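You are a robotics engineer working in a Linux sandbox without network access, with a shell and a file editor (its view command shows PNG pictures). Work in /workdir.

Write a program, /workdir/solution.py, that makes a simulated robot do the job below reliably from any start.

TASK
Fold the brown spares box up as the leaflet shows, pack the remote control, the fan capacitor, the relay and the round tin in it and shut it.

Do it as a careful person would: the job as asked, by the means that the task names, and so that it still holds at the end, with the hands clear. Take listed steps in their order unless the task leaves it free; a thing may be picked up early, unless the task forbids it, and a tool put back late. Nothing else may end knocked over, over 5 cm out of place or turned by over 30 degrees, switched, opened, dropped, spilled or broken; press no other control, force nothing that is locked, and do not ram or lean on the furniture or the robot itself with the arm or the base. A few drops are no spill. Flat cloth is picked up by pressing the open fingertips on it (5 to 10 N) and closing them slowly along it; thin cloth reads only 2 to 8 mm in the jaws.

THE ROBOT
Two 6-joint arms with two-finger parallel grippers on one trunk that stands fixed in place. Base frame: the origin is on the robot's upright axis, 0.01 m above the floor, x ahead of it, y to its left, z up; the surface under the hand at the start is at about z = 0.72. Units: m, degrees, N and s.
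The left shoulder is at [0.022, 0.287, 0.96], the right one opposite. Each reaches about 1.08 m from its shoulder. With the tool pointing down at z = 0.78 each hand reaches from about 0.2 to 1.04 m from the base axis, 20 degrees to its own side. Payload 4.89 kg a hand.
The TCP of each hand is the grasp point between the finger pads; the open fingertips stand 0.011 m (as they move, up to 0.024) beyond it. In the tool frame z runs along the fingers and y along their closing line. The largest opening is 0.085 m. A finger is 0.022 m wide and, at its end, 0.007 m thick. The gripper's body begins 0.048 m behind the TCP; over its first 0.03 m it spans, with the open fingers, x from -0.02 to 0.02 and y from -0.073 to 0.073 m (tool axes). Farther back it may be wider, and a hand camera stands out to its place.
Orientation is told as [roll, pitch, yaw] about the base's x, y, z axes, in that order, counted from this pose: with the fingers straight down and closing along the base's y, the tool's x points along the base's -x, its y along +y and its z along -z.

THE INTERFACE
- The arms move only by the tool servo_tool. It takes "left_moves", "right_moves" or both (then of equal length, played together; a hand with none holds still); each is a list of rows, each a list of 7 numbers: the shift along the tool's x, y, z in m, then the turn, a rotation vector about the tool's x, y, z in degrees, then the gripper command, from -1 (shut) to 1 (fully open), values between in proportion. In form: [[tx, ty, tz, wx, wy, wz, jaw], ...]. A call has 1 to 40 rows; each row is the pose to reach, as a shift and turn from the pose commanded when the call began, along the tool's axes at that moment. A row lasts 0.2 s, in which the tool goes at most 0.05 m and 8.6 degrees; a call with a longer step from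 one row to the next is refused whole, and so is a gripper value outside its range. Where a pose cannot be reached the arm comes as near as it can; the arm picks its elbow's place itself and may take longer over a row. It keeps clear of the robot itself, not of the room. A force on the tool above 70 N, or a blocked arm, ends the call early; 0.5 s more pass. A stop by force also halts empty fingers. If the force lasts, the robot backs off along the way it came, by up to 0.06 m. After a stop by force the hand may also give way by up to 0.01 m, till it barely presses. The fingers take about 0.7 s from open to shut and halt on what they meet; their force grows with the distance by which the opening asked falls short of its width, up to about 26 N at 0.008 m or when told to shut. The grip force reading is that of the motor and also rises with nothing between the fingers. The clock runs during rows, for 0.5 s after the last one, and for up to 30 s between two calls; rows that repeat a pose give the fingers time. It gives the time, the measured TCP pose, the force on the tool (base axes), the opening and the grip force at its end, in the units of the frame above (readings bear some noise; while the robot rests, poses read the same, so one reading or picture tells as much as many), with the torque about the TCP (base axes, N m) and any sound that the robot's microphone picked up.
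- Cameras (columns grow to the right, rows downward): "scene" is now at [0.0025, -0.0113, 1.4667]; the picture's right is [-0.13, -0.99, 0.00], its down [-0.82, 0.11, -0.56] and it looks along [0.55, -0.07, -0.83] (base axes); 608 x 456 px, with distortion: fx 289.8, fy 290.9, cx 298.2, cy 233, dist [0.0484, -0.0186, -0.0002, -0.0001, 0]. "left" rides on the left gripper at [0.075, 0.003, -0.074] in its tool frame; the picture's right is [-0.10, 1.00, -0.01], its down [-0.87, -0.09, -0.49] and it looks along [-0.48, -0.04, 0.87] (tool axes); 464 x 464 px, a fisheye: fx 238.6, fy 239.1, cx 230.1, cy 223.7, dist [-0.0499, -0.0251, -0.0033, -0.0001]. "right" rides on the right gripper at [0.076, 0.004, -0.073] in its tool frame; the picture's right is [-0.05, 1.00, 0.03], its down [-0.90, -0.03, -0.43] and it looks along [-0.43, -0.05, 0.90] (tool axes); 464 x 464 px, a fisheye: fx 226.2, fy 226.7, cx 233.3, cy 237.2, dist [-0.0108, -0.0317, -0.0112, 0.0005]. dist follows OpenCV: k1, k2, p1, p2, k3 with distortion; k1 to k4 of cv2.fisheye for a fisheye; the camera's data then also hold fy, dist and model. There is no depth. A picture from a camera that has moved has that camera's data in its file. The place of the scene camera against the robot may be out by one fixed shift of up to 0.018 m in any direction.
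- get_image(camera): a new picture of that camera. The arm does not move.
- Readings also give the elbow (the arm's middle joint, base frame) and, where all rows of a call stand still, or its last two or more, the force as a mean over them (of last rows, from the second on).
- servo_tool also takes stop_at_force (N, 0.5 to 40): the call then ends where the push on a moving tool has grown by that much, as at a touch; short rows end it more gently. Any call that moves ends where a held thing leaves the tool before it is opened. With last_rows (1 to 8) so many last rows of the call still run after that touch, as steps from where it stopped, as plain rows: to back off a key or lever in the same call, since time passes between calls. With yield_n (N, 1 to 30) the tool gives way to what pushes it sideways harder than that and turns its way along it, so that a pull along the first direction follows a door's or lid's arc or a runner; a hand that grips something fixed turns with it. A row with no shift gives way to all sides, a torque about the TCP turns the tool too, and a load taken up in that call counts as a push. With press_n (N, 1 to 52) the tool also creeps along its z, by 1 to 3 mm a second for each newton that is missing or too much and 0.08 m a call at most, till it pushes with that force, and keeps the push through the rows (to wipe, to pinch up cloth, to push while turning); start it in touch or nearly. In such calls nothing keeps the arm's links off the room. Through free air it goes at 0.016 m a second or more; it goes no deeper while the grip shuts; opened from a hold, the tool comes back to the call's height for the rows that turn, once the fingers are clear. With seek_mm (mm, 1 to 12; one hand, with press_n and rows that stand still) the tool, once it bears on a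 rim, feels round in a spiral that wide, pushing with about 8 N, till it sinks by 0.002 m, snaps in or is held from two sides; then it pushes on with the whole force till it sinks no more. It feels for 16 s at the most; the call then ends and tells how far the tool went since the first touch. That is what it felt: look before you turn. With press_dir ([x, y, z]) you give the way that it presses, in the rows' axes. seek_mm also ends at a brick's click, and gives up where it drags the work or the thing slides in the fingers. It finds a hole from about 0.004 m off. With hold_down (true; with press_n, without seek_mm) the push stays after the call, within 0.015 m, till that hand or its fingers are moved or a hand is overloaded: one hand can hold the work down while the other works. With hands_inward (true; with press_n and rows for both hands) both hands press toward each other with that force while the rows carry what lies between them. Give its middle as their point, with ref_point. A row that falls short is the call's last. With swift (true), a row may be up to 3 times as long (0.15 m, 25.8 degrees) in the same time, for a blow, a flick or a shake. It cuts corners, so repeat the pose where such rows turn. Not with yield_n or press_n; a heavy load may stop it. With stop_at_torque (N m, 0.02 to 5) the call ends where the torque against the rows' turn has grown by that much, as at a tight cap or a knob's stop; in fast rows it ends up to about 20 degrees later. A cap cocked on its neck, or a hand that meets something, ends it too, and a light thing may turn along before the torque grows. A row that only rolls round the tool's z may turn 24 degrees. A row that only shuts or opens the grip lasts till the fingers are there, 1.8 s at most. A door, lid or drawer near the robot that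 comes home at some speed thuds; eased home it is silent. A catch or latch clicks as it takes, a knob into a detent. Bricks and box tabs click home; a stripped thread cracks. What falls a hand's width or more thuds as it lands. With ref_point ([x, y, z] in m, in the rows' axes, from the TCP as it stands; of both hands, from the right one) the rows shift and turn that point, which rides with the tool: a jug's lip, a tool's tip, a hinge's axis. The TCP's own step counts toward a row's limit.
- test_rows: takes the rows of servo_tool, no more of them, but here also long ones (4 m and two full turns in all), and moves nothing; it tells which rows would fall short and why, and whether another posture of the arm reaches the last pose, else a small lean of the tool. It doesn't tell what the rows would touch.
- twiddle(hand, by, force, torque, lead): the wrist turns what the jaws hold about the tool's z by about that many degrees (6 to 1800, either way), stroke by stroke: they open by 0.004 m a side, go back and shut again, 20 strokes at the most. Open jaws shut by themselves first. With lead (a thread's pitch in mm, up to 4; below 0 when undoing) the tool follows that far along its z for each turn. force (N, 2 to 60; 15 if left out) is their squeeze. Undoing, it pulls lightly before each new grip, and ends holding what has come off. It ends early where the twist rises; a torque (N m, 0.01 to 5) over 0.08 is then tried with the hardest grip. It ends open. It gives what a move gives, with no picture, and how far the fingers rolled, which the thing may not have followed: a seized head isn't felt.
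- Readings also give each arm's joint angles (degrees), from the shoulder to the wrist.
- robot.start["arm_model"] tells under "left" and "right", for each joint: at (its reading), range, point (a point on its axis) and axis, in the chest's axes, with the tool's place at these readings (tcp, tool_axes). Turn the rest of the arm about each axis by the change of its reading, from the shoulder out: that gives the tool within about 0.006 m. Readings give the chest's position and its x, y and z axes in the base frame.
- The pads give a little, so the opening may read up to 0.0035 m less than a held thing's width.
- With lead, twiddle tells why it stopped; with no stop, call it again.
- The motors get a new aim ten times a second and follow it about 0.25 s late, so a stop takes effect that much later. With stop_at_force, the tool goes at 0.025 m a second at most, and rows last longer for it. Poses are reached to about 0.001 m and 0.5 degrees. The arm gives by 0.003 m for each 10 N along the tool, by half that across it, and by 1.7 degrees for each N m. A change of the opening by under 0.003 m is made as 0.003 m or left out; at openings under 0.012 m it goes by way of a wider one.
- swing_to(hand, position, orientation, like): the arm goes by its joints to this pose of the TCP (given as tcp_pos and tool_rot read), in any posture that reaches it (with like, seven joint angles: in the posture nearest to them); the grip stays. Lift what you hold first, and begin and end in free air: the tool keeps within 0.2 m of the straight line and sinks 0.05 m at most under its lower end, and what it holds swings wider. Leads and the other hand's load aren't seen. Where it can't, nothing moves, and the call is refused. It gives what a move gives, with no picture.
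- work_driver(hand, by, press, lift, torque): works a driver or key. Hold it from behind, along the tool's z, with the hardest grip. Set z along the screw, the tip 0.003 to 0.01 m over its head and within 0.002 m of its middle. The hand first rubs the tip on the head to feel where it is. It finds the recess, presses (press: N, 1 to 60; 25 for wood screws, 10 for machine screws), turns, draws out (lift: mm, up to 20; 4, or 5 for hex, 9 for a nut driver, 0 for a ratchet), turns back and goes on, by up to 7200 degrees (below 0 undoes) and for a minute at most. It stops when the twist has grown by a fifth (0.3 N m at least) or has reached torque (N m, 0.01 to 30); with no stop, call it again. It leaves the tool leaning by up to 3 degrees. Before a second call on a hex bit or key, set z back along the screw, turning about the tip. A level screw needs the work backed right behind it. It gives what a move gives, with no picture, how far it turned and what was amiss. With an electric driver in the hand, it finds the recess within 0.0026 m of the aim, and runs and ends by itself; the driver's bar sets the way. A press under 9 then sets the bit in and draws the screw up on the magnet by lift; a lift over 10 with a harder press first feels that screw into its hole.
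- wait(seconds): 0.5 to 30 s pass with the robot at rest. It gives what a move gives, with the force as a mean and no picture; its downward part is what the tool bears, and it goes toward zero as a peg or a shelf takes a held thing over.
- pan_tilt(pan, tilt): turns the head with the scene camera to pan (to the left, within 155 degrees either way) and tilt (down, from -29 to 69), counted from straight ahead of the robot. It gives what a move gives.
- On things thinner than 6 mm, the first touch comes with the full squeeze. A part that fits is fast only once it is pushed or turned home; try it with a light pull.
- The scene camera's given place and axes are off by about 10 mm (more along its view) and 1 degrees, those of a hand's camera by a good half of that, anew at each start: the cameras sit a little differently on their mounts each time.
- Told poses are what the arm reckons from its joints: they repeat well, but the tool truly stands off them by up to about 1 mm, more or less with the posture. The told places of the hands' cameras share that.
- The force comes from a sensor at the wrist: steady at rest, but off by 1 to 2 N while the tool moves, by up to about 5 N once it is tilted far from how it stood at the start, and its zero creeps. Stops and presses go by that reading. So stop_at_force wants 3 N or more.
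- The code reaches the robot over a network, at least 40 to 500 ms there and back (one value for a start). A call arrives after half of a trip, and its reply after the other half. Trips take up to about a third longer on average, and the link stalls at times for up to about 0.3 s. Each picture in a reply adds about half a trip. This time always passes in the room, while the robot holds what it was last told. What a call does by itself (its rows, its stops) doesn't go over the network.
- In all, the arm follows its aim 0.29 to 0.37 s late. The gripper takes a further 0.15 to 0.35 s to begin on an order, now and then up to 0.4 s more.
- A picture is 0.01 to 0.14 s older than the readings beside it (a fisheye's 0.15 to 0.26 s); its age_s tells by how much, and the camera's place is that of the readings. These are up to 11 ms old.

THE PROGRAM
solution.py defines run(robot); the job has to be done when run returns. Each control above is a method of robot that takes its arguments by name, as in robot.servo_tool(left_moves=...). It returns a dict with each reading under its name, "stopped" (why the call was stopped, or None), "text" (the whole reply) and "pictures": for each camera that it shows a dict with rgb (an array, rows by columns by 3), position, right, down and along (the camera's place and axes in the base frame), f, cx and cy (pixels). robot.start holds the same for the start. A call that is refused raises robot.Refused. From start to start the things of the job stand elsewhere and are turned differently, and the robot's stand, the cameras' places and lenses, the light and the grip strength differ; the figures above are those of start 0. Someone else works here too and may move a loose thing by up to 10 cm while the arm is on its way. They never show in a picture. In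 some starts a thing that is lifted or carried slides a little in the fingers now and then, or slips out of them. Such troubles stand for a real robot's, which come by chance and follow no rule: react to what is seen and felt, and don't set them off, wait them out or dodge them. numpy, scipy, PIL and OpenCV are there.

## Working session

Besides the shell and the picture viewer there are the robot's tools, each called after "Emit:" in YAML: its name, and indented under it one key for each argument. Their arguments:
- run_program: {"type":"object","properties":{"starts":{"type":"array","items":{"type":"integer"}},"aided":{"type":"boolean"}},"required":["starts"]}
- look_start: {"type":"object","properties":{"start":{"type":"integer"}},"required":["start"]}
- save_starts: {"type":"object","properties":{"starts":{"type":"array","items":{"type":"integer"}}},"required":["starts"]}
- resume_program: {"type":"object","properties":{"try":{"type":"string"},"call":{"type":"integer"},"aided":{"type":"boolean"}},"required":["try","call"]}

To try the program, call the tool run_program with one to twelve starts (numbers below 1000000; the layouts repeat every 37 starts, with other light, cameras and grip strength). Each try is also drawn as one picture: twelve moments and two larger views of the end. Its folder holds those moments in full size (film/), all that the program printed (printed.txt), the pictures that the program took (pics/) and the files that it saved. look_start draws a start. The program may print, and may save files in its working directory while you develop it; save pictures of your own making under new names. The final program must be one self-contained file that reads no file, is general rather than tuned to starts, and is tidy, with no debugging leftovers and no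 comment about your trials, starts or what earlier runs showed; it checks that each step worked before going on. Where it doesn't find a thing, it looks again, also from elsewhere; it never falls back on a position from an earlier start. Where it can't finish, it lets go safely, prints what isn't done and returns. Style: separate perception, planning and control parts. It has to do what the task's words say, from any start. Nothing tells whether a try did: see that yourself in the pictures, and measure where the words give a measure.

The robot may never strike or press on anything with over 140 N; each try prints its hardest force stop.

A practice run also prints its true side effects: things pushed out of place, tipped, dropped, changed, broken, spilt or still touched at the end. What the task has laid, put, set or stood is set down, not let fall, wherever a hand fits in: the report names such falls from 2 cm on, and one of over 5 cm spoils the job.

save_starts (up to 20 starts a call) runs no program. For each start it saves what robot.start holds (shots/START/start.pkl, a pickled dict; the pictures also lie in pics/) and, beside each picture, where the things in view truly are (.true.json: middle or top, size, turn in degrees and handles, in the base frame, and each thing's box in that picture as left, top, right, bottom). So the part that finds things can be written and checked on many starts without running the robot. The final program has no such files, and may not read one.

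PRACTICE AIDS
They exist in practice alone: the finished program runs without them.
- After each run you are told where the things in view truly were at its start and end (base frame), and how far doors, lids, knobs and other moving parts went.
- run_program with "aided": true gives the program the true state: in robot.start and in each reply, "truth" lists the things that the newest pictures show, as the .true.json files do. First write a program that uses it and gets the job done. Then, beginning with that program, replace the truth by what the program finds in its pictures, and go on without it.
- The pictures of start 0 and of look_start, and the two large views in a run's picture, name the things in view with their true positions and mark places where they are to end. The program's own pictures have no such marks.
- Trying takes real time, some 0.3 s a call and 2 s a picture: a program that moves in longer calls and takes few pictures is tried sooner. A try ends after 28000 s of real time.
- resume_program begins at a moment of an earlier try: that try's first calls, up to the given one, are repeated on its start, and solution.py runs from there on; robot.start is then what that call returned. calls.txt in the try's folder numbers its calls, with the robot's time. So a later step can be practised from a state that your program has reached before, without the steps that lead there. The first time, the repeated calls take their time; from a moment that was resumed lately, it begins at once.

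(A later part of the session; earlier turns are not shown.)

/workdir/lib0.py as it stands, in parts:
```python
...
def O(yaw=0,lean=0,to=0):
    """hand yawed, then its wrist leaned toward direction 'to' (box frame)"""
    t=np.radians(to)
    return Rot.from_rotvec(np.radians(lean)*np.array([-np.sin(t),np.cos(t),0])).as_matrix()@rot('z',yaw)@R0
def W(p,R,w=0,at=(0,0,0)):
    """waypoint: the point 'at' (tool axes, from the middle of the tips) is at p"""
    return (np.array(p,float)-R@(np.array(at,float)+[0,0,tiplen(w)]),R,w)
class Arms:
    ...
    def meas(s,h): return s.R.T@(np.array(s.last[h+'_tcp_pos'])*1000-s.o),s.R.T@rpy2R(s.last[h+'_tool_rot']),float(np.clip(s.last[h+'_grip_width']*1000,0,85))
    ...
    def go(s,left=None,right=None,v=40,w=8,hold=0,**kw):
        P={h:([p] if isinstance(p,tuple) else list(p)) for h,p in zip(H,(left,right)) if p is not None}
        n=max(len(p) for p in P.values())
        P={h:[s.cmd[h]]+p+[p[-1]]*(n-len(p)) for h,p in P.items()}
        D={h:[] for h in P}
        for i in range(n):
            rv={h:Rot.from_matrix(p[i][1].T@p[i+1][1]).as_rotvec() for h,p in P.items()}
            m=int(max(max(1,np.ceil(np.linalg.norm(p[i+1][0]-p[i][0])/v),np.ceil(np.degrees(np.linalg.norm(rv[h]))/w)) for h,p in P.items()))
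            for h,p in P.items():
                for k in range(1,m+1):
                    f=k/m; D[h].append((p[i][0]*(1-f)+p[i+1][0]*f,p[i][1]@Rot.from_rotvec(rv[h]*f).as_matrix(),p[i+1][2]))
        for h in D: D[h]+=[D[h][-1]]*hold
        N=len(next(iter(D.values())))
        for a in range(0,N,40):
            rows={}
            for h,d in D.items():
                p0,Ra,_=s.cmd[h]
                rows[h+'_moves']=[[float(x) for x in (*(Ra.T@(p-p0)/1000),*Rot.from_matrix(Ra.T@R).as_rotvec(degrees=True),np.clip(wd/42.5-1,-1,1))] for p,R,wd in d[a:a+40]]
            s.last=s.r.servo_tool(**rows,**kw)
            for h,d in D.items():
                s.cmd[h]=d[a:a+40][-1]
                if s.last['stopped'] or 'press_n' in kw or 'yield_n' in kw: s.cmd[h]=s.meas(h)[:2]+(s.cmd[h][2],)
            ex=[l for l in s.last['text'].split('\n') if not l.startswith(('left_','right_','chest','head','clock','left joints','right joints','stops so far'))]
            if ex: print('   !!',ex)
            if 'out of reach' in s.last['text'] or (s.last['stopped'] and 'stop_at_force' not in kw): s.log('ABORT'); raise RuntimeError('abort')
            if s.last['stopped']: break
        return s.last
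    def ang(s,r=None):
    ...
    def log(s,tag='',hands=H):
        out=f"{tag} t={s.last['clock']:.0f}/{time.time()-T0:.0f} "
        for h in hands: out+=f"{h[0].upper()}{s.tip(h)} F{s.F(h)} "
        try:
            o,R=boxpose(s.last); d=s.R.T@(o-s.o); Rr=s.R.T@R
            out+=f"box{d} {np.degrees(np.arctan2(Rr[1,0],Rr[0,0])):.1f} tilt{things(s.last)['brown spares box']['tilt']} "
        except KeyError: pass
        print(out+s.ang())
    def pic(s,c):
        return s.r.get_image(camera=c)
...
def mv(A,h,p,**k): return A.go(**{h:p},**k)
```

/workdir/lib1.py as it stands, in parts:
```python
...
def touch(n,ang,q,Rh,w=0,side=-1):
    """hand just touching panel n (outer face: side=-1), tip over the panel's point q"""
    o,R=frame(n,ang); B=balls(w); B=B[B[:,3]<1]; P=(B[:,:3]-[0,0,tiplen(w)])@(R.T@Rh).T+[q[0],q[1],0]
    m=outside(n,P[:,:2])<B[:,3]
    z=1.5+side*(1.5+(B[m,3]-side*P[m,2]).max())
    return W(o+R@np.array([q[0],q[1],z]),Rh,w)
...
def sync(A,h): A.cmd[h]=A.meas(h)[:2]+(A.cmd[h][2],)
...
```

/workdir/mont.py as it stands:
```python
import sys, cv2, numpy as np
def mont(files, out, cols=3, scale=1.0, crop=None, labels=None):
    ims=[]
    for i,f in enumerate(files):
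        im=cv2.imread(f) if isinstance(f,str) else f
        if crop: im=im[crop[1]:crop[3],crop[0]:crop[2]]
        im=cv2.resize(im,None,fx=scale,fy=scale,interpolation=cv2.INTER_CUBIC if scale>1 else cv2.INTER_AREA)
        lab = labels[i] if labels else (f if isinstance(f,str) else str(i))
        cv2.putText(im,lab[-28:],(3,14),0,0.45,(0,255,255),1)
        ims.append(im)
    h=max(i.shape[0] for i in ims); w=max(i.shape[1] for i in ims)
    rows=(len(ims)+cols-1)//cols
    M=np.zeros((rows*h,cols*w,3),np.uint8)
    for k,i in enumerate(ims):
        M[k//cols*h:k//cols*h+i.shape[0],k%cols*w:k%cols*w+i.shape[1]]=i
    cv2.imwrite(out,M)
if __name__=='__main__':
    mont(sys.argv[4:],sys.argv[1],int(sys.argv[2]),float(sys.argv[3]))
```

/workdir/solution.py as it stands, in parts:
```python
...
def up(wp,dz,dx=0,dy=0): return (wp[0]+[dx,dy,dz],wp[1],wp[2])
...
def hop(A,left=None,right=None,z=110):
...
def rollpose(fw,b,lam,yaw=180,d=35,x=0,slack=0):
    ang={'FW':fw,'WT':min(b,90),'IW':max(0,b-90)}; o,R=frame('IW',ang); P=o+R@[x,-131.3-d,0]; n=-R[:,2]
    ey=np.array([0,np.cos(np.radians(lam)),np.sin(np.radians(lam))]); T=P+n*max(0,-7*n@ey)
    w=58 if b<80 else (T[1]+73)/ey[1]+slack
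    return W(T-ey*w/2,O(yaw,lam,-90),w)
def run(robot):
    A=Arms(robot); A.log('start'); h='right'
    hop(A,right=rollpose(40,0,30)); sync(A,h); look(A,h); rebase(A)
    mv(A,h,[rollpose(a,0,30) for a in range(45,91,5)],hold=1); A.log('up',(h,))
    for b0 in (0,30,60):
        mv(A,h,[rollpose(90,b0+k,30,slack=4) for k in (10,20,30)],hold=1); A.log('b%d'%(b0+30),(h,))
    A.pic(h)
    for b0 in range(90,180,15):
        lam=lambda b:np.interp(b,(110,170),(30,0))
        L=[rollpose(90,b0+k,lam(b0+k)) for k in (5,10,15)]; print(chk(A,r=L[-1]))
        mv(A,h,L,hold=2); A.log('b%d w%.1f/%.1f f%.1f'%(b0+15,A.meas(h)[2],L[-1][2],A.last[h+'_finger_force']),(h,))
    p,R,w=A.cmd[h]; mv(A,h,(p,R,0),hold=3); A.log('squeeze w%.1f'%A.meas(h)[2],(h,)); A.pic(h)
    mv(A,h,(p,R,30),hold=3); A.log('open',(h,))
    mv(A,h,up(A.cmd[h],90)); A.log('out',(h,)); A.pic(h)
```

Emit:
resume_program:
  try: "025_start6"
  call: 82
  aided: true

```text
start 6: the program crashed; ended at 247 s after 18 calls; force stops 0; side effects: spares box is still touched; picture: runs/026_start6/film.png
truly, at the start (base frame, m): brown spares box middle [0.706, 0.164, 0.724], turned -34.0 degrees; remote control middle [0.39, -0.173, 0.736], turned -148.0 degrees; brown spares box inside top [0.707, 0.166, 0.726], turned -34.0 degrees; fan capacitor middle [0.477, -0.215, 0.737], turned -2.0 degrees; relay middle [0.457, -0.154, 0.737], turned -102.0 degrees; round tin middle [0.471, -0.098, 0.736], turned -61.0 degrees; brown spares box left back ear middle [0.658, 0.314, 0.724], turned to 0.0 degrees (shut 90.0, open 0.0); brown spares box left side middle [0.603, 0.233, 0.724], turned to -0.0 degrees (shut 90.0, open 0.0); brown spares box left lid wing middle [0.722, 0.388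, 0.724], turned to 0.0 degrees (shut 90.0, open 0.0); brown spares box back wall middle [0.761, 0.246, 0.724], turned to -0.0 degrees (shut 90.0, open 0.0); brown spares box left front ear middle [0.549, 0.152, 0.724], turned to -0.0 degrees (shut 90.0, open 0.0); brown spares box lid middle [0.813, 0.323, 0.724], turned to -0.0 degrees (shut 90.0, open 0.0); brown spares box front wall middle [0.651, 0.083, 0.724], turned to -0.0 degrees (shut 90.0, open 0.0); blue picking tray middle [0.433, -0.169, 0.729], turned -174.0 degrees; brown spares box wall top middle [0.634, 0.058, 0.724], turned to -0.0 degrees (shut 90.0, open 0.0); brown spares box lid flap middle [0.862, 0.396, 0.724], turned to 0.0 degrees (shut 90.0, open 0.0)
truly, at the end (base frame, m): brown spares box middle [0.714, 0.165, 0.724], turned -35.0 degrees; remote control middle [0.39, -0.173, 0.736], turned -148.0 degrees; brown spares box inside top [0.715, 0.167, 0.726], turned -35.0 degrees; fan capacitor middle [0.477, -0.215, 0.737], turned -2.0 degrees; relay middle [0.457, -0.154, 0.737], turned -102.0 degrees; round tin middle [0.471, -0.098, 0.736], turned -61.0 degrees; brown spares box back wall middle [0.77, 0.246, 0.724], turned to 0.0 degrees (shut 90.0, open 0.0); brown spares box inner wall middle [0.652, 0.076, 0.797], turned to 38.8 degrees (shut 90.0, open 0.0); brown spares box wall top middle [0.653, 0.077, 0.768], turned to 1.4 degrees (shut 90.0, open 0.0); brown spares box left back ear middle [0.685, 0.304, 0.75], turned to -0.8 degrees (shut 90.0, open 0.0); brown spares box left side middle [0.63, 0.224, 0.75], turned to 76.9 degrees (shut 90.0, open 0.0); brown spares box front wall middle [0.664, 0.093, 0.745], turned to 51.0 degrees (shut 90.0, open 0.0); brown spares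 box right back ear middle [0.854, 0.187, 0.75], turned to -0.9 degrees (shut 90.0, open 0.0); brown spares box left front ear middle [0.612, 0.149, 0.757], turned to 83.2 degrees (shut 90.0, open 0.0); brown spares box right side middle [0.798, 0.107, 0.75], turned to 78.0 degrees (shut 90.0, open 0.0); brown spares box right front ear middle [0.734, 0.066, 0.756], turned to 86.3 degrees (shut 90.0, open 0.0)
truly, parts that move: brown spares box left back ear turns from 90 (shut) to 0 (open) degrees: 0 at the start, -0.8 to 0 on the way, -0.8 at the end; brown spares box left side turns from 90 (shut) to 0 (open) degrees: -0 at the start, -0 to 78 on the way, 76.9 at the end; brown spares box left lid wing turns from 90 (shut) to 0 (open) degrees: 0 at the start, 0 to 0 on the way, 0 at the end; brown spares box back wall turns from 90 (shut) to 0 (open) degrees: -0 at the start, -0 to -0 on the way, 0 at the end; brown spares box left front ear turns from 90 (shut) to 0 (open) degrees: -0 at the start, -0 to 91 on the way, 83.2 at the end; brown spares box lid turns from 90 (shut) to 0 (open) degrees: -0 at the start, -0 to -0 on the way, -0 at the end; brown spares box front wall turns from 90 (shut) to 0 (open) degrees: -0 at the start, -0 to 90.6 on the way, 51 at the end; brown spares box wall top turns from 90 (shut) to 0 (open) degrees: -0 at the start, -0.5 to 14.2 on the way, 1.4 at the end
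Traceback (most recent call last):
  File "solution.py", line 223, in run
    mv(A,h,up(A.cmd[h],90)); A.log('out',(h,)); A.pic(h)
    ~~^^^^^^^^^^^^^^^^^^^^^
  File "solution.py", line 106, in mv
    def mv(A,h,p,**k): return A.go(**{h:p},**k)
                              ~~~~^^^^^^^^^^^^^
  File "solution.py", line 70, in go
    if 'out of reach' in s.last['text'] or (s.last['stopped'] and 'stop_at_force' not in kw): s.log('ABORT'); raise RuntimeError('abort')
                                                                                                              ^^^^^^^^^^^^^^^^^^^^^^^^^^^
RuntimeError: abort
```

```bash
cd /workdir && ./L; d=$(ls -d runs/* | tail -1); tail -3 $d/calls.txt; python3 mont.py v/m.png 4 1 $d/pics/*.png
```

```text
runs/026_start6
start t=202/75 L[-0.3 45.2  6.3] F[-0.5  2.2 19. ] R[  -1.4 -206.4   49.7] F[ 0.7  0.1 -1.6] box[0. 0. 0.] -0.0 tilt0 LS=77.4 RS=78.1 LFE=83.2 FW=50.6 WT=-0.5 IW=1.1 LBE=-0.8 RBE=-0.9
  hop gap 158 reach 289 338 q7 -64 -120 gap 158 l:None-1,LS4,LBE-8 r:
up t=215/95 R[  -0.5 -103.7   83.7] F[ 1.9 -1.6  3.3] box[0. 0. 0.] -0.0 tilt0 LS=77.2 RS=78.1 LFE=84.8 RFE=86.3 FW=73.1 WT=3.1 IW=2.7 LBE=-0.8 RBE=-0.9
b30 t=217/97 R[ -0.4 -79.6  81. ] F[ 1.2 -1.2  2.9] box[0. 0. 0.] -0.0 tilt0 LS=77.2 RS=78.0 LFE=86.7 RFE=86.8 FW=79.4 WT=5.3 IW=4.8 LBE=-0.8 RBE=-0.9
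b60 t=219/100 R[ -0.5 -61.   69.1] F[ 1.7 -1.6 12.6] box[0. 0. 0.] -0.0 tilt0 LS=77.2 RS=78.0 LFE=87.3 RFE=87.4 FW=81.8 WT=7.1 IW=6.9 LBE=-0.8 RBE=-0.9
b90 t=221/103 R[ -0.4 -54.1  65.7] F[ 0.6 -3.1 37.7] box[0. 0. 0.] -0.0 tilt0 LS=77.2 RS=78.0 LFE=88.2 RFE=88.2 FW=84.8 WT=8.2 IW=10.5 LBE=-0.8 RBE=-0.9
reach 289 218 q7 -64 -114 gap 50
b105 w72.4/49.0 f17.8 t=222/107 R[ -0.4 -52.4  65.9] F[-0.3 -4.7 48. ] box[0. 0. 0.] -0.0 tilt0 LS=77.2 RS=78.0 LFE=88.7 RFE=88.7 FW=86.6 WT=6.7 IW=10.2 LBE=-0.8 RBE=-0.9
reach 289 204 q7 -64 -115 gap 52
b120 w72.4/43.3 f18.1 t=224/110 R[ -0.  -57.   61.5] F[ -2.1 -12.   50.6] box[0. 0. 0.] -0.0 tilt0 LS=77.2 RS=78.0 LFE=86.5 RFE=86.7 FW=79.0 WT=8.5 IW=25.3 LBE=-0.8 RBE=-0.9
reach 289 179 q7 -64 -115 gap 49
b135 w72.7/35.7 f17.6 t=226/113 R[ -0.3 -59.9  52.3] F[ -1.8 -14.8  40.6] box[0. 0. 0.] -0.0 tilt0 LS=77.1 RS=78.0 LFE=84.4 RFE=86.3 FW=71.6 WT=1.1 IW=55.4 LBE=-0.8 RBE=-0.9
reach 289 152 q7 -64 -115 gap 48
b150 w72.4/27.4 f17.9 t=228/116 R[ -0.1 -62.1  47.8] F[ -1.  -11.3  35.6] box[0. 0. 0.] -0.0 tilt0 LS=77.1 RS=78.0 LFE=83.8 RFE=86.3 FW=69.7 WT=7.6 IW=58.4 LBE=-0.8 RBE=-0.9
reach 289 122 q7 -64 -114 gap 44
b165 w72.4/18.7 f18.2 t=230/119 R[ -0.4 -64.   43.8] F[ 0.1 -9.8 32.3] box[0. 0. 0.] -0.0 tilt0 LS=77.1 RS=78.0 LFE=83.4 RFE=86.3 FW=68.5 WT=12.4 IW=62.0 LBE=-0.8 RBE=-0.9
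reach 289 115 q7 -64 -114 gap 44
b180 w72.4/9.7 f17.9 t=231/122 R[ -0.2 -68.1  41.2] F[ -0.8 -10.2  29. ] box[0. 0. 0.] -0.0 tilt0 LS=77.1 RS=78.0 LFE=83.2 RFE=86.3 FW=64.7 WT=12.4 IW=68.5 LBE=-0.8 RBE=-0.9
squeeze w72.4 t=238/130 R[ -0.2 -68.3  41. ] F[ -0.7 -10.7  28.8] box[-0.2  0.3  0. ] -0.2 tilt0 LS=77.1 RS=78.0 LFE=83.2 RFE=86.3 FW=64.4 WT=12.4 IW=68.9 LBE=-0.8 RBE=-0.9
open t=245/142 R[ -0.2 -68.1  44.5] F[ 0.1 -1.3  6.3] box[-0.1  0.2  0. ] -0.2 tilt0 LS=77.1 RS=78.0 LFE=83.2 RFE=86.3 FW=66.3 WT=9.4 IW=66.1 LBE=-0.8 RBE=-0.9
   !! ['stopped in row 3 (right hand): the held thing left the tool; the commanded pose is now the measured one']
ABORT t=247/144 L[-0.3 45.3  6.7] F[-0.4 -1.1  2.2] R[ -0.9 -66.9 106.8] F[ 0.5 -0.2 -0.7] box[-0.1  0.2  0. ] -0.2 tilt0 LS=76.9 RS=78.0 LFE=83.2 RFE=86.3 FW=51.0 WT=1.4 IW=38.8 LBE=-0.8 RBE=-0.9
98 237.8 s get_image
99 245.2 s servo_tool
100 246.9 s servo_tool
```

View /workdir/v/m.png

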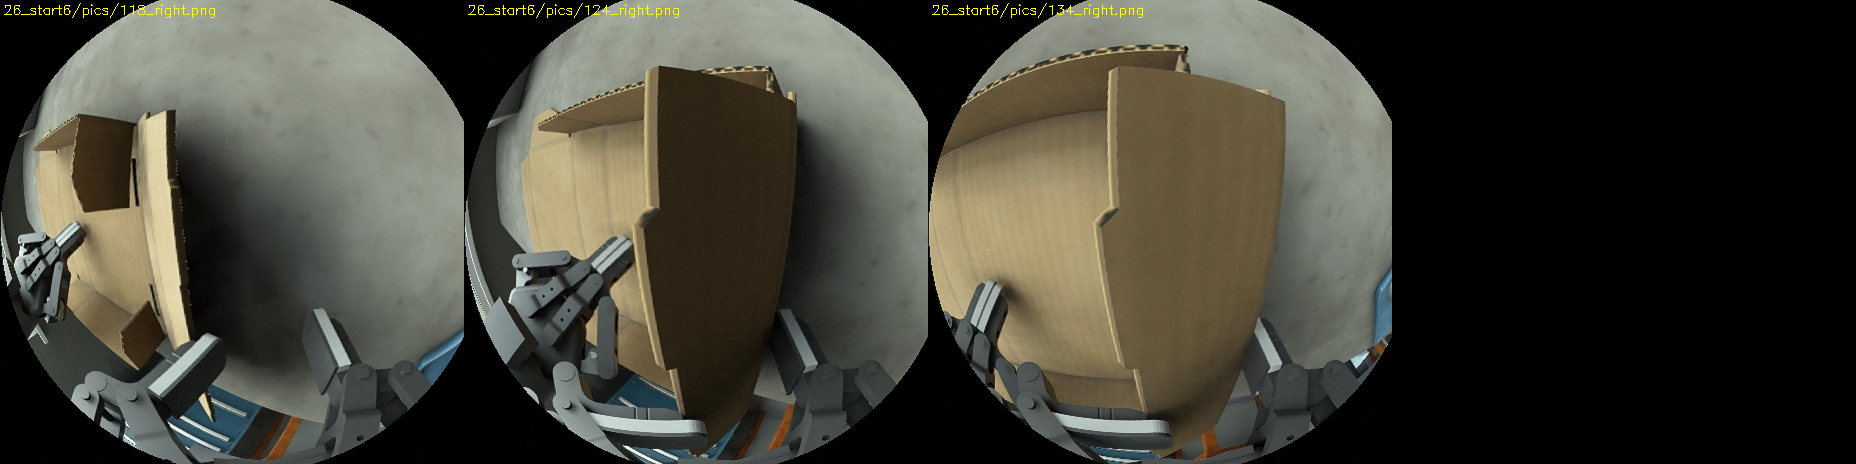

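```bash
cd /workdir && python3 - <<'E'
s=open('solution.py').read()
s=s.replace("hop(A,right=rollpose(40,0,30))","hop(A,right=up(rollpose(45,0,45),0,0,-60))").replace("[rollpose(a,0,30) for a in range(45,91,5)]","[rollpose(a,0,60-a/3) for a in range(45,91,5)]")
open('solution.py','w').write(s)
E
```

```text
(no output)
```

Emit:
resume_program:
  try: "025_start6"
  call: 82
  aided: true

```text
start 6: the program crashed; ended at 233 s after 13 calls; force stops 0; side effects: spares box is still touched; spares box front is still touched; spares box inner is still touched; picture: runs/027_start6/film.png
truly, at the start (base frame, m): brown spares box middle [0.706, 0.164, 0.724], turned -34.0 degrees; remote control middle [0.39, -0.173, 0.736], turned -148.0 degrees; brown spares box inside top [0.707, 0.166, 0.726], turned -34.0 degrees; fan capacitor middle [0.477, -0.215, 0.737], turned -2.0 degrees; relay middle [0.457, -0.154, 0.737], turned -102.0 degrees; round tin middle [0.471, -0.098, 0.736], turned -61.0 degrees; brown spares box left back ear middle [0.658, 0.314, 0.724], turned to 0.0 degrees (shut 90.0, open 0.0); brown spares box left side middle [0.603, 0.233, 0.724], turned to -0.0 degrees (shut 90.0, open 0.0); brown spares box left lid wing middle [0.722, 0.388, 0.724], turned to 0.0 degrees (shut 90.0, open 0.0); brown spares box back wall middle [0.761, 0.246, 0.724], turned to -0.0 degrees (shut 90.0, open 0.0); brown spares box left front ear middle [0.549, 0.152, 0.724], turned to -0.0 degrees (shut 90.0, open 0.0); brown spares box lid middle [0.813, 0.323, 0.724], turned to -0.0 degrees (shut 90.0, open 0.0); brown spares box front wall middle [0.651, 0.083, 0.724], turned to -0.0 degrees (shut 90.0, open 0.0); blue picking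 tray middle [0.433, -0.169, 0.729], turned -174.0 degrees; brown spares box wall top middle [0.634, 0.058, 0.724], turned to -0.0 degrees (shut 90.0, open 0.0); brown spares box lid flap middle [0.862, 0.396, 0.724], turned to 0.0 degrees (shut 90.0, open 0.0)
truly, at the end (base frame, m): brown spares box middle [0.714, 0.165, 0.724], turned -35.0 degrees; remote control middle [0.39, -0.173, 0.736], turned -148.0 degrees; brown spares box inside top [0.715, 0.166, 0.726], turned -35.0 degrees; fan capacitor middle [0.477, -0.215, 0.737], turned -2.0 degrees; relay middle [0.457, -0.154, 0.737], turned -102.0 degrees; round tin middle [0.471, -0.098, 0.736], turned -61.0 degrees; brown spares box inner wall middle [0.681, 0.117, 0.757], turned to 109.7 degrees (shut 90.0, open 0.0); brown spares box wall top middle [0.674, 0.108, 0.779], turned to 51.7 degrees (shut 90.0, open 0.0); brown spares box front wall middle [0.673, 0.106, 0.751], turned to 89.3 degrees (shut 90.0, open 0.0); brown spares box back wall middle [0.77, 0.246, 0.724], turned to 0.0 degrees (shut 90.0, open 0.0); brown spares box right front ear middle [0.731, 0.07, 0.752], turned to 89.5 degrees (shut 90.0, open 0.0); brown spares box left front ear middle [0.619, 0.148, 0.752], turned to 89.5 degrees (shut 90.0, open 0.0); brown spares box left back ear middle [0.689, 0.301, 0.751], turned to -0.8 degrees (shut 90.0, open 0.0); brown spares box left side middle [0.634, 0.221, 0.751], turned to 87.1 degrees (shut 90.0, open 0.0); brown spares box right back ear middle [0.85, 0.189, 0.751], turned to -0.9 degrees (shut 90.0, open 0.0); brown spares box right side middle [0.794, 0.109, 0.751], turned to 87.1 degrees (shut 90.0, open 0.0)
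truly, parts that move: brown spares box left back ear turns from 90 (shut) to 0 (open) degrees: 0 at the start, -0.8 to 0 on the way, -0.8 at the end; brown spares box left side turns from 90 (shut) to 0 (open) degrees: -0 at the start, -0 to 87.1 on the way, 87.1 at the end; brown spares box left lid wing turns from 90 (shut) to 0 (open) degrees: 0 at the start, 0 to 0 on the way, 0 at the end; brown spares box back wall turns from 90 (shut) to 0 (open) degrees: -0 at the start, -0 to -0 on the way, 0 at the end; brown spares box left front ear turns from 90 (shut) to 0 (open) degrees: -0 at the start, -0 to 115.1 on the way, 89.5 at the end; brown spares box lid turns from 90 (shut) to 0 (open) degrees: -0 at the start, -0 to -0 on the way, -0 at the end; brown spares box front wall turns from 90 (shut) to 0 (open) degrees: -0 at the start, -0 to 94.6 on the way, 89.3 at the end; brown spares box wall top turns from 90 (shut) to 0 (open) degrees: -0 at the start, -0.5 to 52.2 on the way, 51.7 at the end
Traceback (most recent call last):
  File "solution.py", line 220, in run
    mv(A,h,L,hold=2); A.log('b%d w%.1f/%.1f f%.1f'%(b0+15,A.meas(h)[2],L[-1][2],A.last[h+'_finger_force']),(h,))
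    ~~^^^^^^^^^^^^^^
  File "solution.py", line 106, in mv
    def mv(A,h,p,**k): return A.go(**{h:p},**k)
                              ~~~~^^^^^^^^^^^^^
  File "solution.py", line 70, in go
    if 'out of reach' in s.last['text'] or (s.last['stopped'] and 'stop_at_force' not in kw): s.log('ABORT'); raise RuntimeError('abort')
                                                                                                              ^^^^^^^^^^^^^^^^^^^^^^^^^^^
RuntimeError: abort
```

```bash
cd /workdir && ./L; d=$(ls -d runs/* | tail -1); tail -3 $d/calls.txt; python3 mont.py v/m.png 4 1 $d/pics/*.png
```

```text
runs/027_start6
start t=202/1 L[-0.3 45.2  6.3] F[-0.5  2.2 19. ] R[  -1.4 -206.4   49.7] F[ 0.7  0.1 -1.6] box[0. 0. 0.] -0.0 tilt0 LS=77.4 RS=78.1 LFE=83.2 FW=50.6 WT=-0.5 IW=1.1 LBE=-0.8 RBE=-0.9
  hop gap 203 reach 289 421 q7 -64 -121 gap 212 l:None-1,LS4,LBE-8 r:
up t=216/19 R[   0.5 -104.5   82.3] F[ 1.1 -0.4 -1.5] box[-0.2 -0.1  0. ] 0.0 tilt0 LS=77.1 RS=78.0 LFE=88.9 RFE=89.0 FW=87.5 WT=3.4 IW=2.8 LBE=-0.8 RBE=-0.9
b30 t=217/21 R[  1.  -80.8  79.6] F[ 1.2 -3.1  2.1] box[-0.2 -0.1  0. ] 0.0 tilt0 LS=77.0 RS=77.9 LFE=105.6 RFE=106.7 FW=93.6 WT=11.1 IW=9.4 LBE=-0.8 RBE=-0.9
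b60 t=219/23 R[  0.9 -61.3  64.4] F[ 0.5 -1.7  3.4] box[-0.2 -0.1  0. ] 0.0 tilt0 LS=76.8 RS=77.6 LFE=111.2 RFE=114.0 FW=94.6 WT=37.3 IW=13.5 LBE=-0.8 RBE=-0.9
b90 t=221/26 R[  0.9 -52.7  49. ] F[ 1.1 -2.1 10. ] box[-0.3 -0.2  0. ] 0.1 tilt0 LS=79.9 RS=79.8 LFE=115.1 RFE=115.2 FW=94.1 WT=52.1 IW=25.2 LBE=-0.8 RBE=-0.9
reach 289 219 q7 -64 -114 gap 51
b105 w50.4/49.0 f7.2 t=223/30 R[  0.9 -51.   45.2] F[ 0.2 -2.7 18. ] box[-0.3 -0.2  0. ] 0.1 tilt0 LS=81.3 RS=81.3 LFE=115.1 RFE=115.3 FW=93.6 WT=45.7 IW=40.7 LBE=-0.8 RBE=-0.9
reach 289 205 q7 -64 -115 gap 52
b120 w45.2/43.3 f10.8 t=225/32 R[  0.8 -50.5  45.9] F[-1.8 -0.9 27.3] box[-0.3 -0.2  0. ] 0.1 tilt0 LS=82.2 RS=82.2 LFE=114.3 RFE=114.5 FW=92.9 WT=41.8 IW=49.4 LBE=-0.8 RBE=-0.9
reach 289 180 q7 -64 -115 gap 50
b135 w41.2/35.7 f20.9 t=228/36 R[  0.8 -51.8  47.2] F[-2.2  1.8 33.2] box[-0.3 -0.2  0. ] 0.1 tilt0 LS=83.4 RS=83.4 LFE=112.2 RFE=112.4 FW=92.3 WT=31.2 IW=66.4 LBE=-0.8 RBE=-0.9
reach 289 152 q7 -64 -115 gap 48
b150 w37.6/27.4 f32.0 t=230/40 R[  0.9 -53.3  47.3] F[-2.3  3.1 40.1] box[-0.3 -0.2  0. ] 0.1 tilt0 LS=84.8 RS=84.8 LFE=108.9 RFE=109.1 FW=91.6 WT=20.0 IW=83.7 LBE=-0.8 RBE=-0.9
reach 289 123 q7 -64 -114 gap 45
   !! ['stopped in row 5 (right hand): the held thing left the tool; the commanded pose is now the measured one']
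ABORT t=233/44 L[-0.2 45.5  6.9] F[-0.7 -0.5  2.5] R[  0.6 -62.9  20.1] F[ 1.1 -2.1  0.9] box[0.1 0.6 0. ] 0.2 tilt0 LS=87.1 RS=87.1 LFE=89.5 RFE=89.5 FW=89.3 WT=51.7 IW=109.7 LBE=-0.8 RBE=-0.9
93 227.5 s servo_tool
94 229.9 s servo_tool
95 232.6 s servo_tool
```

View /workdir/v/m.png

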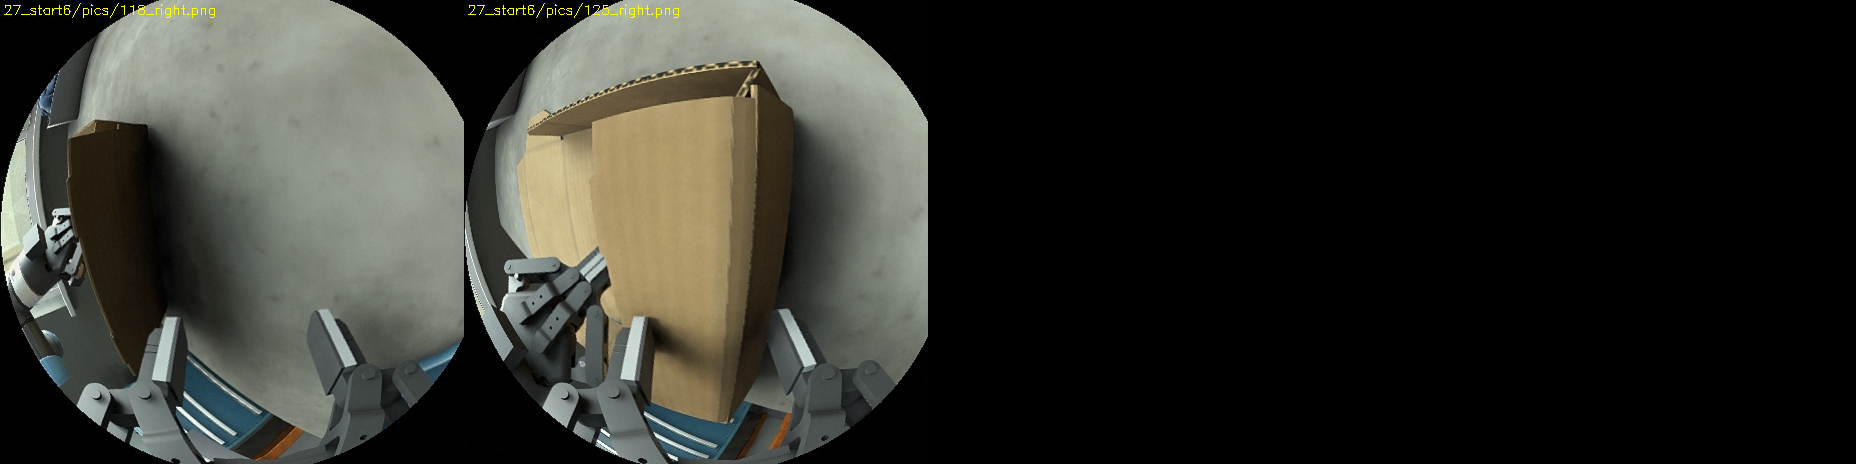

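```bash
cd /workdir && python3 - <<'E'
s=open('lib0.py').read()
s=s.replace("(s.last['stopped'] and 'stop_at_force' not in kw)","(s.last['stopped'] and 'stop_at_force' not in kw and 'held thing' not in s.last['text'])")
s=s.replace("            if s.last['stopped']: break\n","            if 'now the measured' in s.last['text']: s.cmd={h:s.meas(h)[:2]+(s.cmd[h][2],) for h in H}\n            if s.last['stopped']: break\n")
open('lib0.py','w').write(s)
E
cat lib0.py lib1.py > solution.py; cat >> solution.py <<'E'
def run(robot):
    A=Arms(robot); h='right'; lg=lambda t:A.log(t+' w%.1f f%.1f'%(A.meas(h)[2],A.last[h+'_finger_force']),(h,)); lg('start')
    f=lambda w,z=20,y=-73:W((0,y+max(w,9.7)/2,z),O(180),w)
    for w in (20,16,12,8,0):
        mv(A,h,f(w),v=2,hold=1); lg('sq%d'%w)
    A.pic(h)
    for z in (18,16,14,12):
        mv(A,h,f(0,z),v=2,hold=1); lg('dn%d'%z)
    p,R,w=A.cmd[h]
    mv(A,h,(p,R,30),hold=1); lg('open')
    mv(A,h,up(A.cmd[h],90)); lg('out'); A.pic(h)
E
```

```text
(no output)
```

Emit:
resume_program:
  try: "027_start6"
  call: 95
  aided: true

```text
start 6: the program ran to its end; ended at 250 s after 13 calls; force stops 0; side effects: spares box is still touched; picture: runs/028_start6/film.png
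truly, at the start (base frame, m): brown spares box middle [0.706, 0.164, 0.724], turned -34.0 degrees; remote control middle [0.39, -0.173, 0.736], turned -148.0 degrees; brown spares box inside top [0.707, 0.166, 0.726], turned -34.0 degrees; fan capacitor middle [0.477, -0.215, 0.737], turned -2.0 degrees; relay middle [0.457, -0.154, 0.737], turned -102.0 degrees; round tin middle [0.471, -0.098, 0.736], turned -61.0 degrees; brown spares box left back ear middle [0.658, 0.314, 0.724], turned to 0.0 degrees (shut 90.0, open 0.0); brown spares box left side middle [0.603, 0.233, 0.724], turned to -0.0 degrees (shut 90.0, open 0.0); brown spares box left lid wing middle [0.722, 0.388, 0.724], turned to 0.0 degrees (shut 90.0, open 0.0); brown spares box back wall middle [0.761, 0.246, 0.724], turned to -0.0 degrees (shut 90.0, open 0.0); brown spares box left front ear middle [0.549, 0.152, 0.724], turned to -0.0 degrees (shut 90.0, open 0.0); brown spares box lid middle [0.813, 0.323, 0.724], turned to -0.0 degrees (shut 90.0, open 0.0); brown spares box front wall middle [0.651, 0.083, 0.724], turned to -0.0 degrees (shut 90.0, open 0.0); blue picking tray middle [0.433, -0.169, 0.729], turned -174.0 degrees; brown spares box wall top middle [0.634, 0.058, 0.724], turned to -0.0 degrees (shut 90.0, open 0.0); brown spares box lid flap middle [0.862, 0.396, 0.724], turned to 0.0 degrees (shut 90.0, open 0.0)
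truly, at the end (base frame, m): brown spares box middle [0.71, 0.16, 0.724], turned -35.0 degrees; remote control middle [0.39, -0.173, 0.736], turned -148.0 degrees; brown spares box inside top [0.711, 0.161, 0.726], turned -35.0 degrees; fan capacitor middle [0.477, -0.215, 0.737], turned -2.0 degrees; relay middle [0.457, -0.154, 0.737], turned -102.0 degrees; round tin middle [0.471, -0.098, 0.736], turned -61.0 degrees; brown spares box back wall middle [0.766, 0.24, 0.724], turned to 0.0 degrees (shut 90.0, open 0.0); brown spares box inner wall middle [0.665, 0.095, 0.784], turned to 70.9 degrees (shut 90.0, open 0.0); brown spares box wall top middle [0.651, 0.075, 0.771], turned to 32.8 degrees (shut 90.0, open 0.0); brown spares box left back ear middle [0.683, 0.297, 0.75], turned to -0.8 degrees (shut 90.0, open 0.0); brown spares box front wall middle [0.66, 0.088, 0.746], turned to 53.9 degrees (shut 90.0, open 0.0); brown spares box left side middle [0.628, 0.217, 0.75], turned to 81.3 degrees (shut 90.0, open 0.0); brown spares box right back ear middle [0.849, 0.181, 0.75], turned to -0.8 degrees (shut 90.0, open 0.0); brown spares box left front ear middle [0.61, 0.142, 0.755], turned to 83.3 degrees (shut 90.0, open 0.0); brown spares box right front ear middle [0.729, 0.061, 0.755], turned to 86.3 degrees (shut 90.0, open 0.0); brown spares box right side middle [0.793, 0.102, 0.75], turned to 80.7 degrees (shut 90.0, open 0.0)
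truly, parts that move: brown spares box left back ear turns from 90 (shut) to 0 (open) degrees: 0 at the start, -0.8 to 0 on the way, -0.8 at the end; brown spares box left side turns from 90 (shut) to 0 (open) degrees: -0 at the start, -0 to 87.8 on the way, 81.3 at the end; brown spares box left lid wing turns from 90 (shut) to 0 (open) degrees: 0 at the start, 0 to 0 on the way, 0 at the end; brown spares box back wall turns from 90 (shut) to 0 (open) degrees: -0 at the start, -0 to 0.3 on the way, 0 at the end; brown spares box left front ear turns from 90 (shut) to 0 (open) degrees: -0 at the start, -0 to 115.1 on the way, 83.3 at the end; brown spares box lid turns from 90 (shut) to 0 (open) degrees: -0 at the start, -0 to -0 on the way, -0 at the end; brown spares box front wall turns from 90 (shut) to 0 (open) degrees: -0 at the start, -0 to 94.6 on the way, 53.9 at the end; brown spares box wall top turns from 90 (shut) to 0 (open) degrees: -0 at the start, -0.5 to 58.9 on the way, 32.8 at the end
```

```bash
cd /workdir && ./L; d=$(ls -d runs/* | tail -1); tail -3 $d/calls.txt; python3 mont.py v/m.png 4 1 $d/pics/*.png
```

```text
runs/028_start6
start w20.3 f3.9 t=233/49 R[  0.2 -63.5  20.1] F[ 1.1 -2.1  0.9] box[0. 0. 0.] 0.0 tilt0 LS=87.1 RS=87.1 LFE=89.5 RFE=89.5 FW=89.3 WT=51.7 IW=109.7 LBE=-0.8 RBE=-0.9
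sq20 w18.7 f4.2 t=234/51 R[ -0.  -62.5  19.8] F[ 0.1 -1.4  0.4] box[0.1 1.6 0. ] -0.1 tilt0 LS=87.2 RS=87.2 LFE=89.6 RFE=89.6 FW=89.5 WT=51.9 IW=112.4 LBE=-0.8 RBE=-0.9
sq16 w16.4 f2.9 t=236/55 R[ -0.3 -64.8  20.6] F[0.8 2.3 0.1] box[-0.2  0.3  0.3] -0.2 tilt0 LS=87.4 RS=87.4 LFE=89.6 RFE=89.6 FW=89.8 WT=51.1 IW=116.4 LBE=-0.8 RBE=-0.9 BW=0.3
sq12 w12.8 f7.7 t=238/59 R[ -0.5 -66.8  21.2] F[ 1.3 -1.3  1.7] box[0. 0. 0.] 0.0 tilt0 LS=87.6 RS=87.6 LFE=89.9 RFE=89.9 FW=90.4 WT=50.8 IW=122.0 LBE=-0.8 RBE=-0.9
sq8 w10.4 f11.3 t=240/63 R[ -0.8 -68.8  20.6] F[ 1.3 -1.5  0.5] box[-0.6 -0.9  0. ] -0.2 tilt0 LS=87.7 RS=87.7 LFE=90.0 RFE=90.0 FW=90.5 WT=55.4 IW=121.8 LBE=-0.8 RBE=-0.9
sq0 w9.2 f34.2 t=242/66 R[ -0.4 -68.6  20.5] F[ 1.   0.8 -0.2] box[-0.2  0.3  0. ] -0.2 tilt0 LS=87.8 RS=87.8 LFE=90.0 RFE=90.0 FW=90.5 WT=58.1 IW=121.3 LBE=-0.8 RBE=-0.9
dn18 w9.2 f33.7 t=243/69 R[ -0.5 -68.6  20.5] F[0.4 0.4 3.6] box[-0.2  0.3  0. ] -0.2 tilt0 LS=87.8 RS=87.8 LFE=90.0 RFE=90.0 FW=90.5 WT=58.4 IW=121.0 LBE=-0.8 RBE=-0.9
dn16 w9.2 f34.3 t=244/71 R[ -0.5 -68.6  20.5] F[ 0.4 -0.7  7.8] box[-0.2  0.3  0. ] -0.2 tilt0 LS=87.8 RS=87.8 LFE=90.0 RFE=90.0 FW=90.5 WT=58.6 IW=120.9 LBE=-0.8 RBE=-0.9
dn14 w9.2 f34.1 t=245/73 R[ -0.5 -68.6  20.5] F[-0.3 -2.3 11.4] box[-0.2  0.3  0. ] -0.2 tilt0 LS=87.8 RS=87.8 LFE=90.0 RFE=90.0 FW=90.5 WT=58.7 IW=120.7 LBE=-0.8 RBE=-0.9
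dn12 w9.2 f34.3 t=246/75 R[ -0.5 -68.6  20.4] F[-0.8 -3.6 15.3] box[-0.2  0.3  0. ] -0.2 tilt0 LS=87.8 RS=87.8 LFE=90.0 RFE=90.0 FW=90.5 WT=58.9 IW=120.6 LBE=-0.8 RBE=-0.9
open w30.1 f1.0 t=248/78 R[ -0.5 -68.3  21.9] F[0.  1.7 2.1] box[-0.7 -2.5  0. ] -0.2 tilt0 LS=87.7 RS=87.7 LFE=89.5 RFE=89.5 FW=88.8 WT=48.6 IW=108.4 LBE=-0.8 RBE=-0.9
out w30.1 f0.1 t=250/81 R[ -0.8 -68.9 103.1] F[ 0.9  0.  -1.2] box[-0.2 -6.7  0. ] -0.2 tilt0 LS=81.3 RS=80.7 LFE=83.3 RFE=86.3 FW=53.9 WT=32.8 IW=70.9 LBE=-0.8 RBE=-0.8
106 248.2 s servo_tool
107 249.6 s servo_tool
108 249.7 s get_image
```

View /workdir/v/m.png

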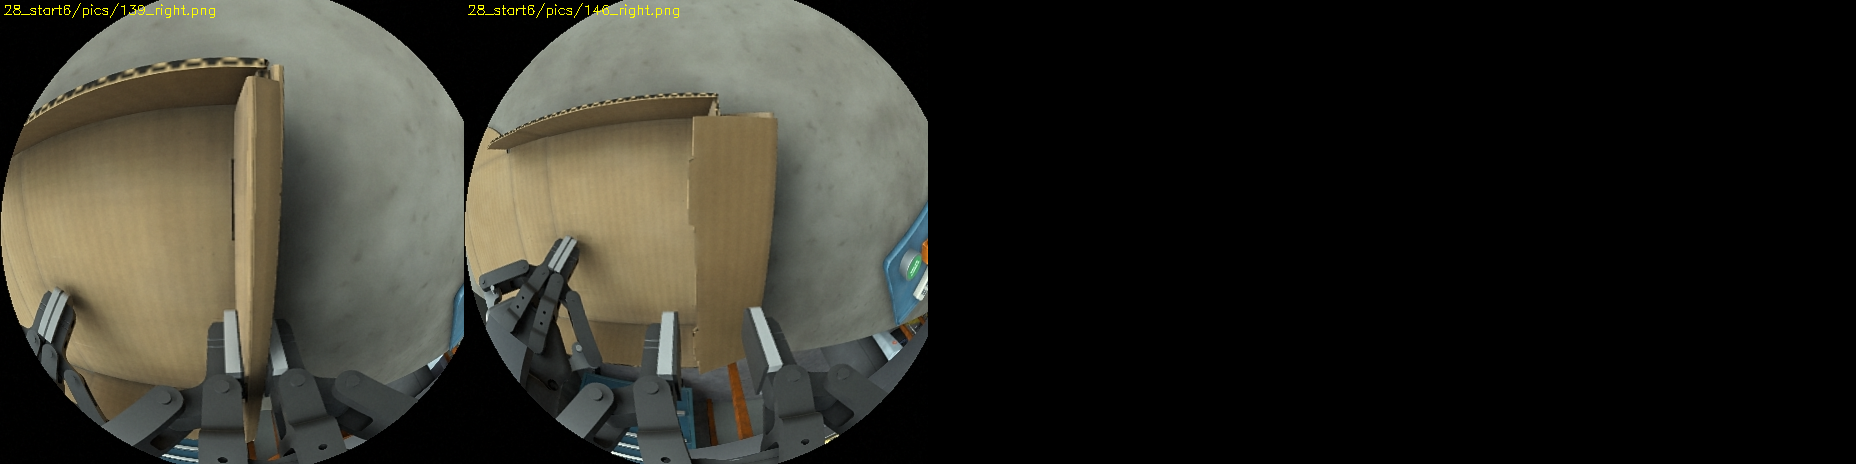

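```bash
cd /workdir && cat lib0.py lib1.py > solution.py; cat >> solution.py <<'E'
def run(robot):
    A=Arms(robot); h='right'; lg=lambda t:A.log(t+' w%.1f f%.1f'%(A.meas(h)[2],A.last[h+'_finger_force'])); lg('start')
    f=lambda w,z=20,y=-73:W((0,y+max(w,9.7)/2,z),O(180),w)
    mv(A,h,[f(w) for w in (20,16,12,8)],v=2,hold=1); lg('sq')
    Rh=O(-90,35,180); g=lambda z:up(touch(None,{},(-65,-67),Rh,side=1),z-3)
    mv(A,'left',up(A.cmd['left'],30)); sync(A,'left')
    hop(A,left=g(66),z=90)
    for z in (58,55,52,49,46,43):
        mv(A,'left',g(z),v=1.5,hold=1); lg('dn%d'%z)
    A.pic(h)
    mv(A,'left',g(90)); lg('up')
    p,R,w=A.cmd[h]
    mv(A,h,(p,R,30),hold=1); lg('open')
    mv(A,h,up(A.cmd[h],90)); lg('out'); A.pic(h)
E
```

```text
(no output)
```

Emit:
resume_program:
  try: "027_start6"
  call: 95
  aided: true

```text
start 6: the program ran to its end; ended at 253 s after 14 calls; force stops 0; side effects: none; picture: runs/029_start6/film.png
truly, at the start (base frame, m): brown spares box middle [0.706, 0.164, 0.724], turned -34.0 degrees; remote control middle [0.39, -0.173, 0.736], turned -148.0 degrees; brown spares box inside top [0.707, 0.166, 0.726], turned -34.0 degrees; fan capacitor middle [0.477, -0.215, 0.737], turned -2.0 degrees; relay middle [0.457, -0.154, 0.737], turned -102.0 degrees; round tin middle [0.471, -0.098, 0.736], turned -61.0 degrees; brown spares box left back ear middle [0.658, 0.314, 0.724], turned to 0.0 degrees (shut 90.0, open 0.0); brown spares box left side middle [0.603, 0.233, 0.724], turned to -0.0 degrees (shut 90.0, open 0.0); brown spares box left lid wing middle [0.722, 0.388, 0.724], turned to 0.0 degrees (shut 90.0, open 0.0); brown spares box back wall middle [0.761, 0.246, 0.724], turned to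 -0.0 degrees (shut 90.0, open 0.0); brown spares box left front ear middle [0.549, 0.152, 0.724], turned to -0.0 degrees (shut 90.0, open 0.0); brown spares box lid middle [0.813, 0.323, 0.724], turned to -0.0 degrees (shut 90.0, open 0.0); brown spares box front wall middle [0.651, 0.083, 0.724], turned to -0.0 degrees (shut 90.0, open 0.0); blue picking tray middle [0.433, -0.169, 0.729], turned -174.0 degrees; brown spares box wall top middle [0.634, 0.058, 0.724], turned to -0.0 degrees (shut 90.0, open 0.0); brown spares box lid flap middle [0.862, 0.396, 0.724], turned to 0.0 degrees (shut 90.0, open 0.0)
truly, at the end (base frame, m): brown spares box middle [0.72, 0.161, 0.724], turned -32.0 degrees; remote control middle [0.39, -0.173, 0.736], turned -148.0 degrees; brown spares box inside top [0.721, 0.162, 0.726], turned -32.0 degrees; fan capacitor middle [0.477, -0.215, 0.737], turned -2.0 degrees; relay middle [0.457, -0.154, 0.737], turned -102.0 degrees; round tin middle [0.471, -0.098, 0.736], turned -61.0 degrees; brown spares box inner wall middle [0.679, 0.094, 0.783], turned to 70.2 degrees (shut 90.0, open 0.0); brown spares box left front ear middle [0.622, 0.138, 0.755], turned to 83.3 degrees (shut 90.0, open 0.0); brown spares box wall top middle [0.666, 0.073, 0.77], turned to 33.8 degrees (shut 90.0, open 0.0); brown spares box left side middle [0.635, 0.214, 0.751], turned to 81.3 degrees (shut 90.0, open 0.0); brown spares box front wall middle [0.674, 0.087, 0.746], turned to 53.6 degrees (shut 90.0, open 0.0); brown spares box right front ear middle [0.744, 0.063, 0.755], turned to 86.3 degrees (shut 90.0, open 0.0); brown spares box right side middle [0.806, 0.108, 0.75], turned to 80.7 degrees (shut 90.0, open 0.0); brown spares box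 left back ear middle [0.686, 0.297, 0.75], turned to -0.8 degrees (shut 90.0, open 0.0); brown spares box back wall middle [0.772, 0.244, 0.724], turned to -0.2 degrees (shut 90.0, open 0.0); brown spares box right back ear middle [0.858, 0.19, 0.75], turned to -0.8 degrees (shut 90.0, open 0.0)
truly, parts that move: brown spares box left back ear turns from 90 (shut) to 0 (open) degrees: 0 at the start, -0.8 to 0 on the way, -0.8 at the end; brown spares box left side turns from 90 (shut) to 0 (open) degrees: -0 at the start, -0 to 88 on the way, 81.3 at the end; brown spares box left lid wing turns from 90 (shut) to 0 (open) degrees: 0 at the start, 0 to 0 on the way, 0 at the end; brown spares box back wall turns from 90 (shut) to 0 (open) degrees: -0 at the start, -1 to 0.3 on the way, -0.2 at the end; brown spares box left front ear turns from 90 (shut) to 0 (open) degrees: -0 at the start, -0 to 90 on the way, 83.3 at the end; brown spares box lid turns from 90 (shut) to 0 (open) degrees: -0 at the start, -0 to -0 on the way, -0 at the end; brown spares box front wall turns from 90 (shut) to 0 (open) degrees: -0 at the start, -0 to 90.5 on the way, 53.6 at the end; brown spares box wall top turns from 90 (shut) to 0 (open) degrees: -0 at the start, -0 to 60.5 on the way, 33.8 at the end
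```

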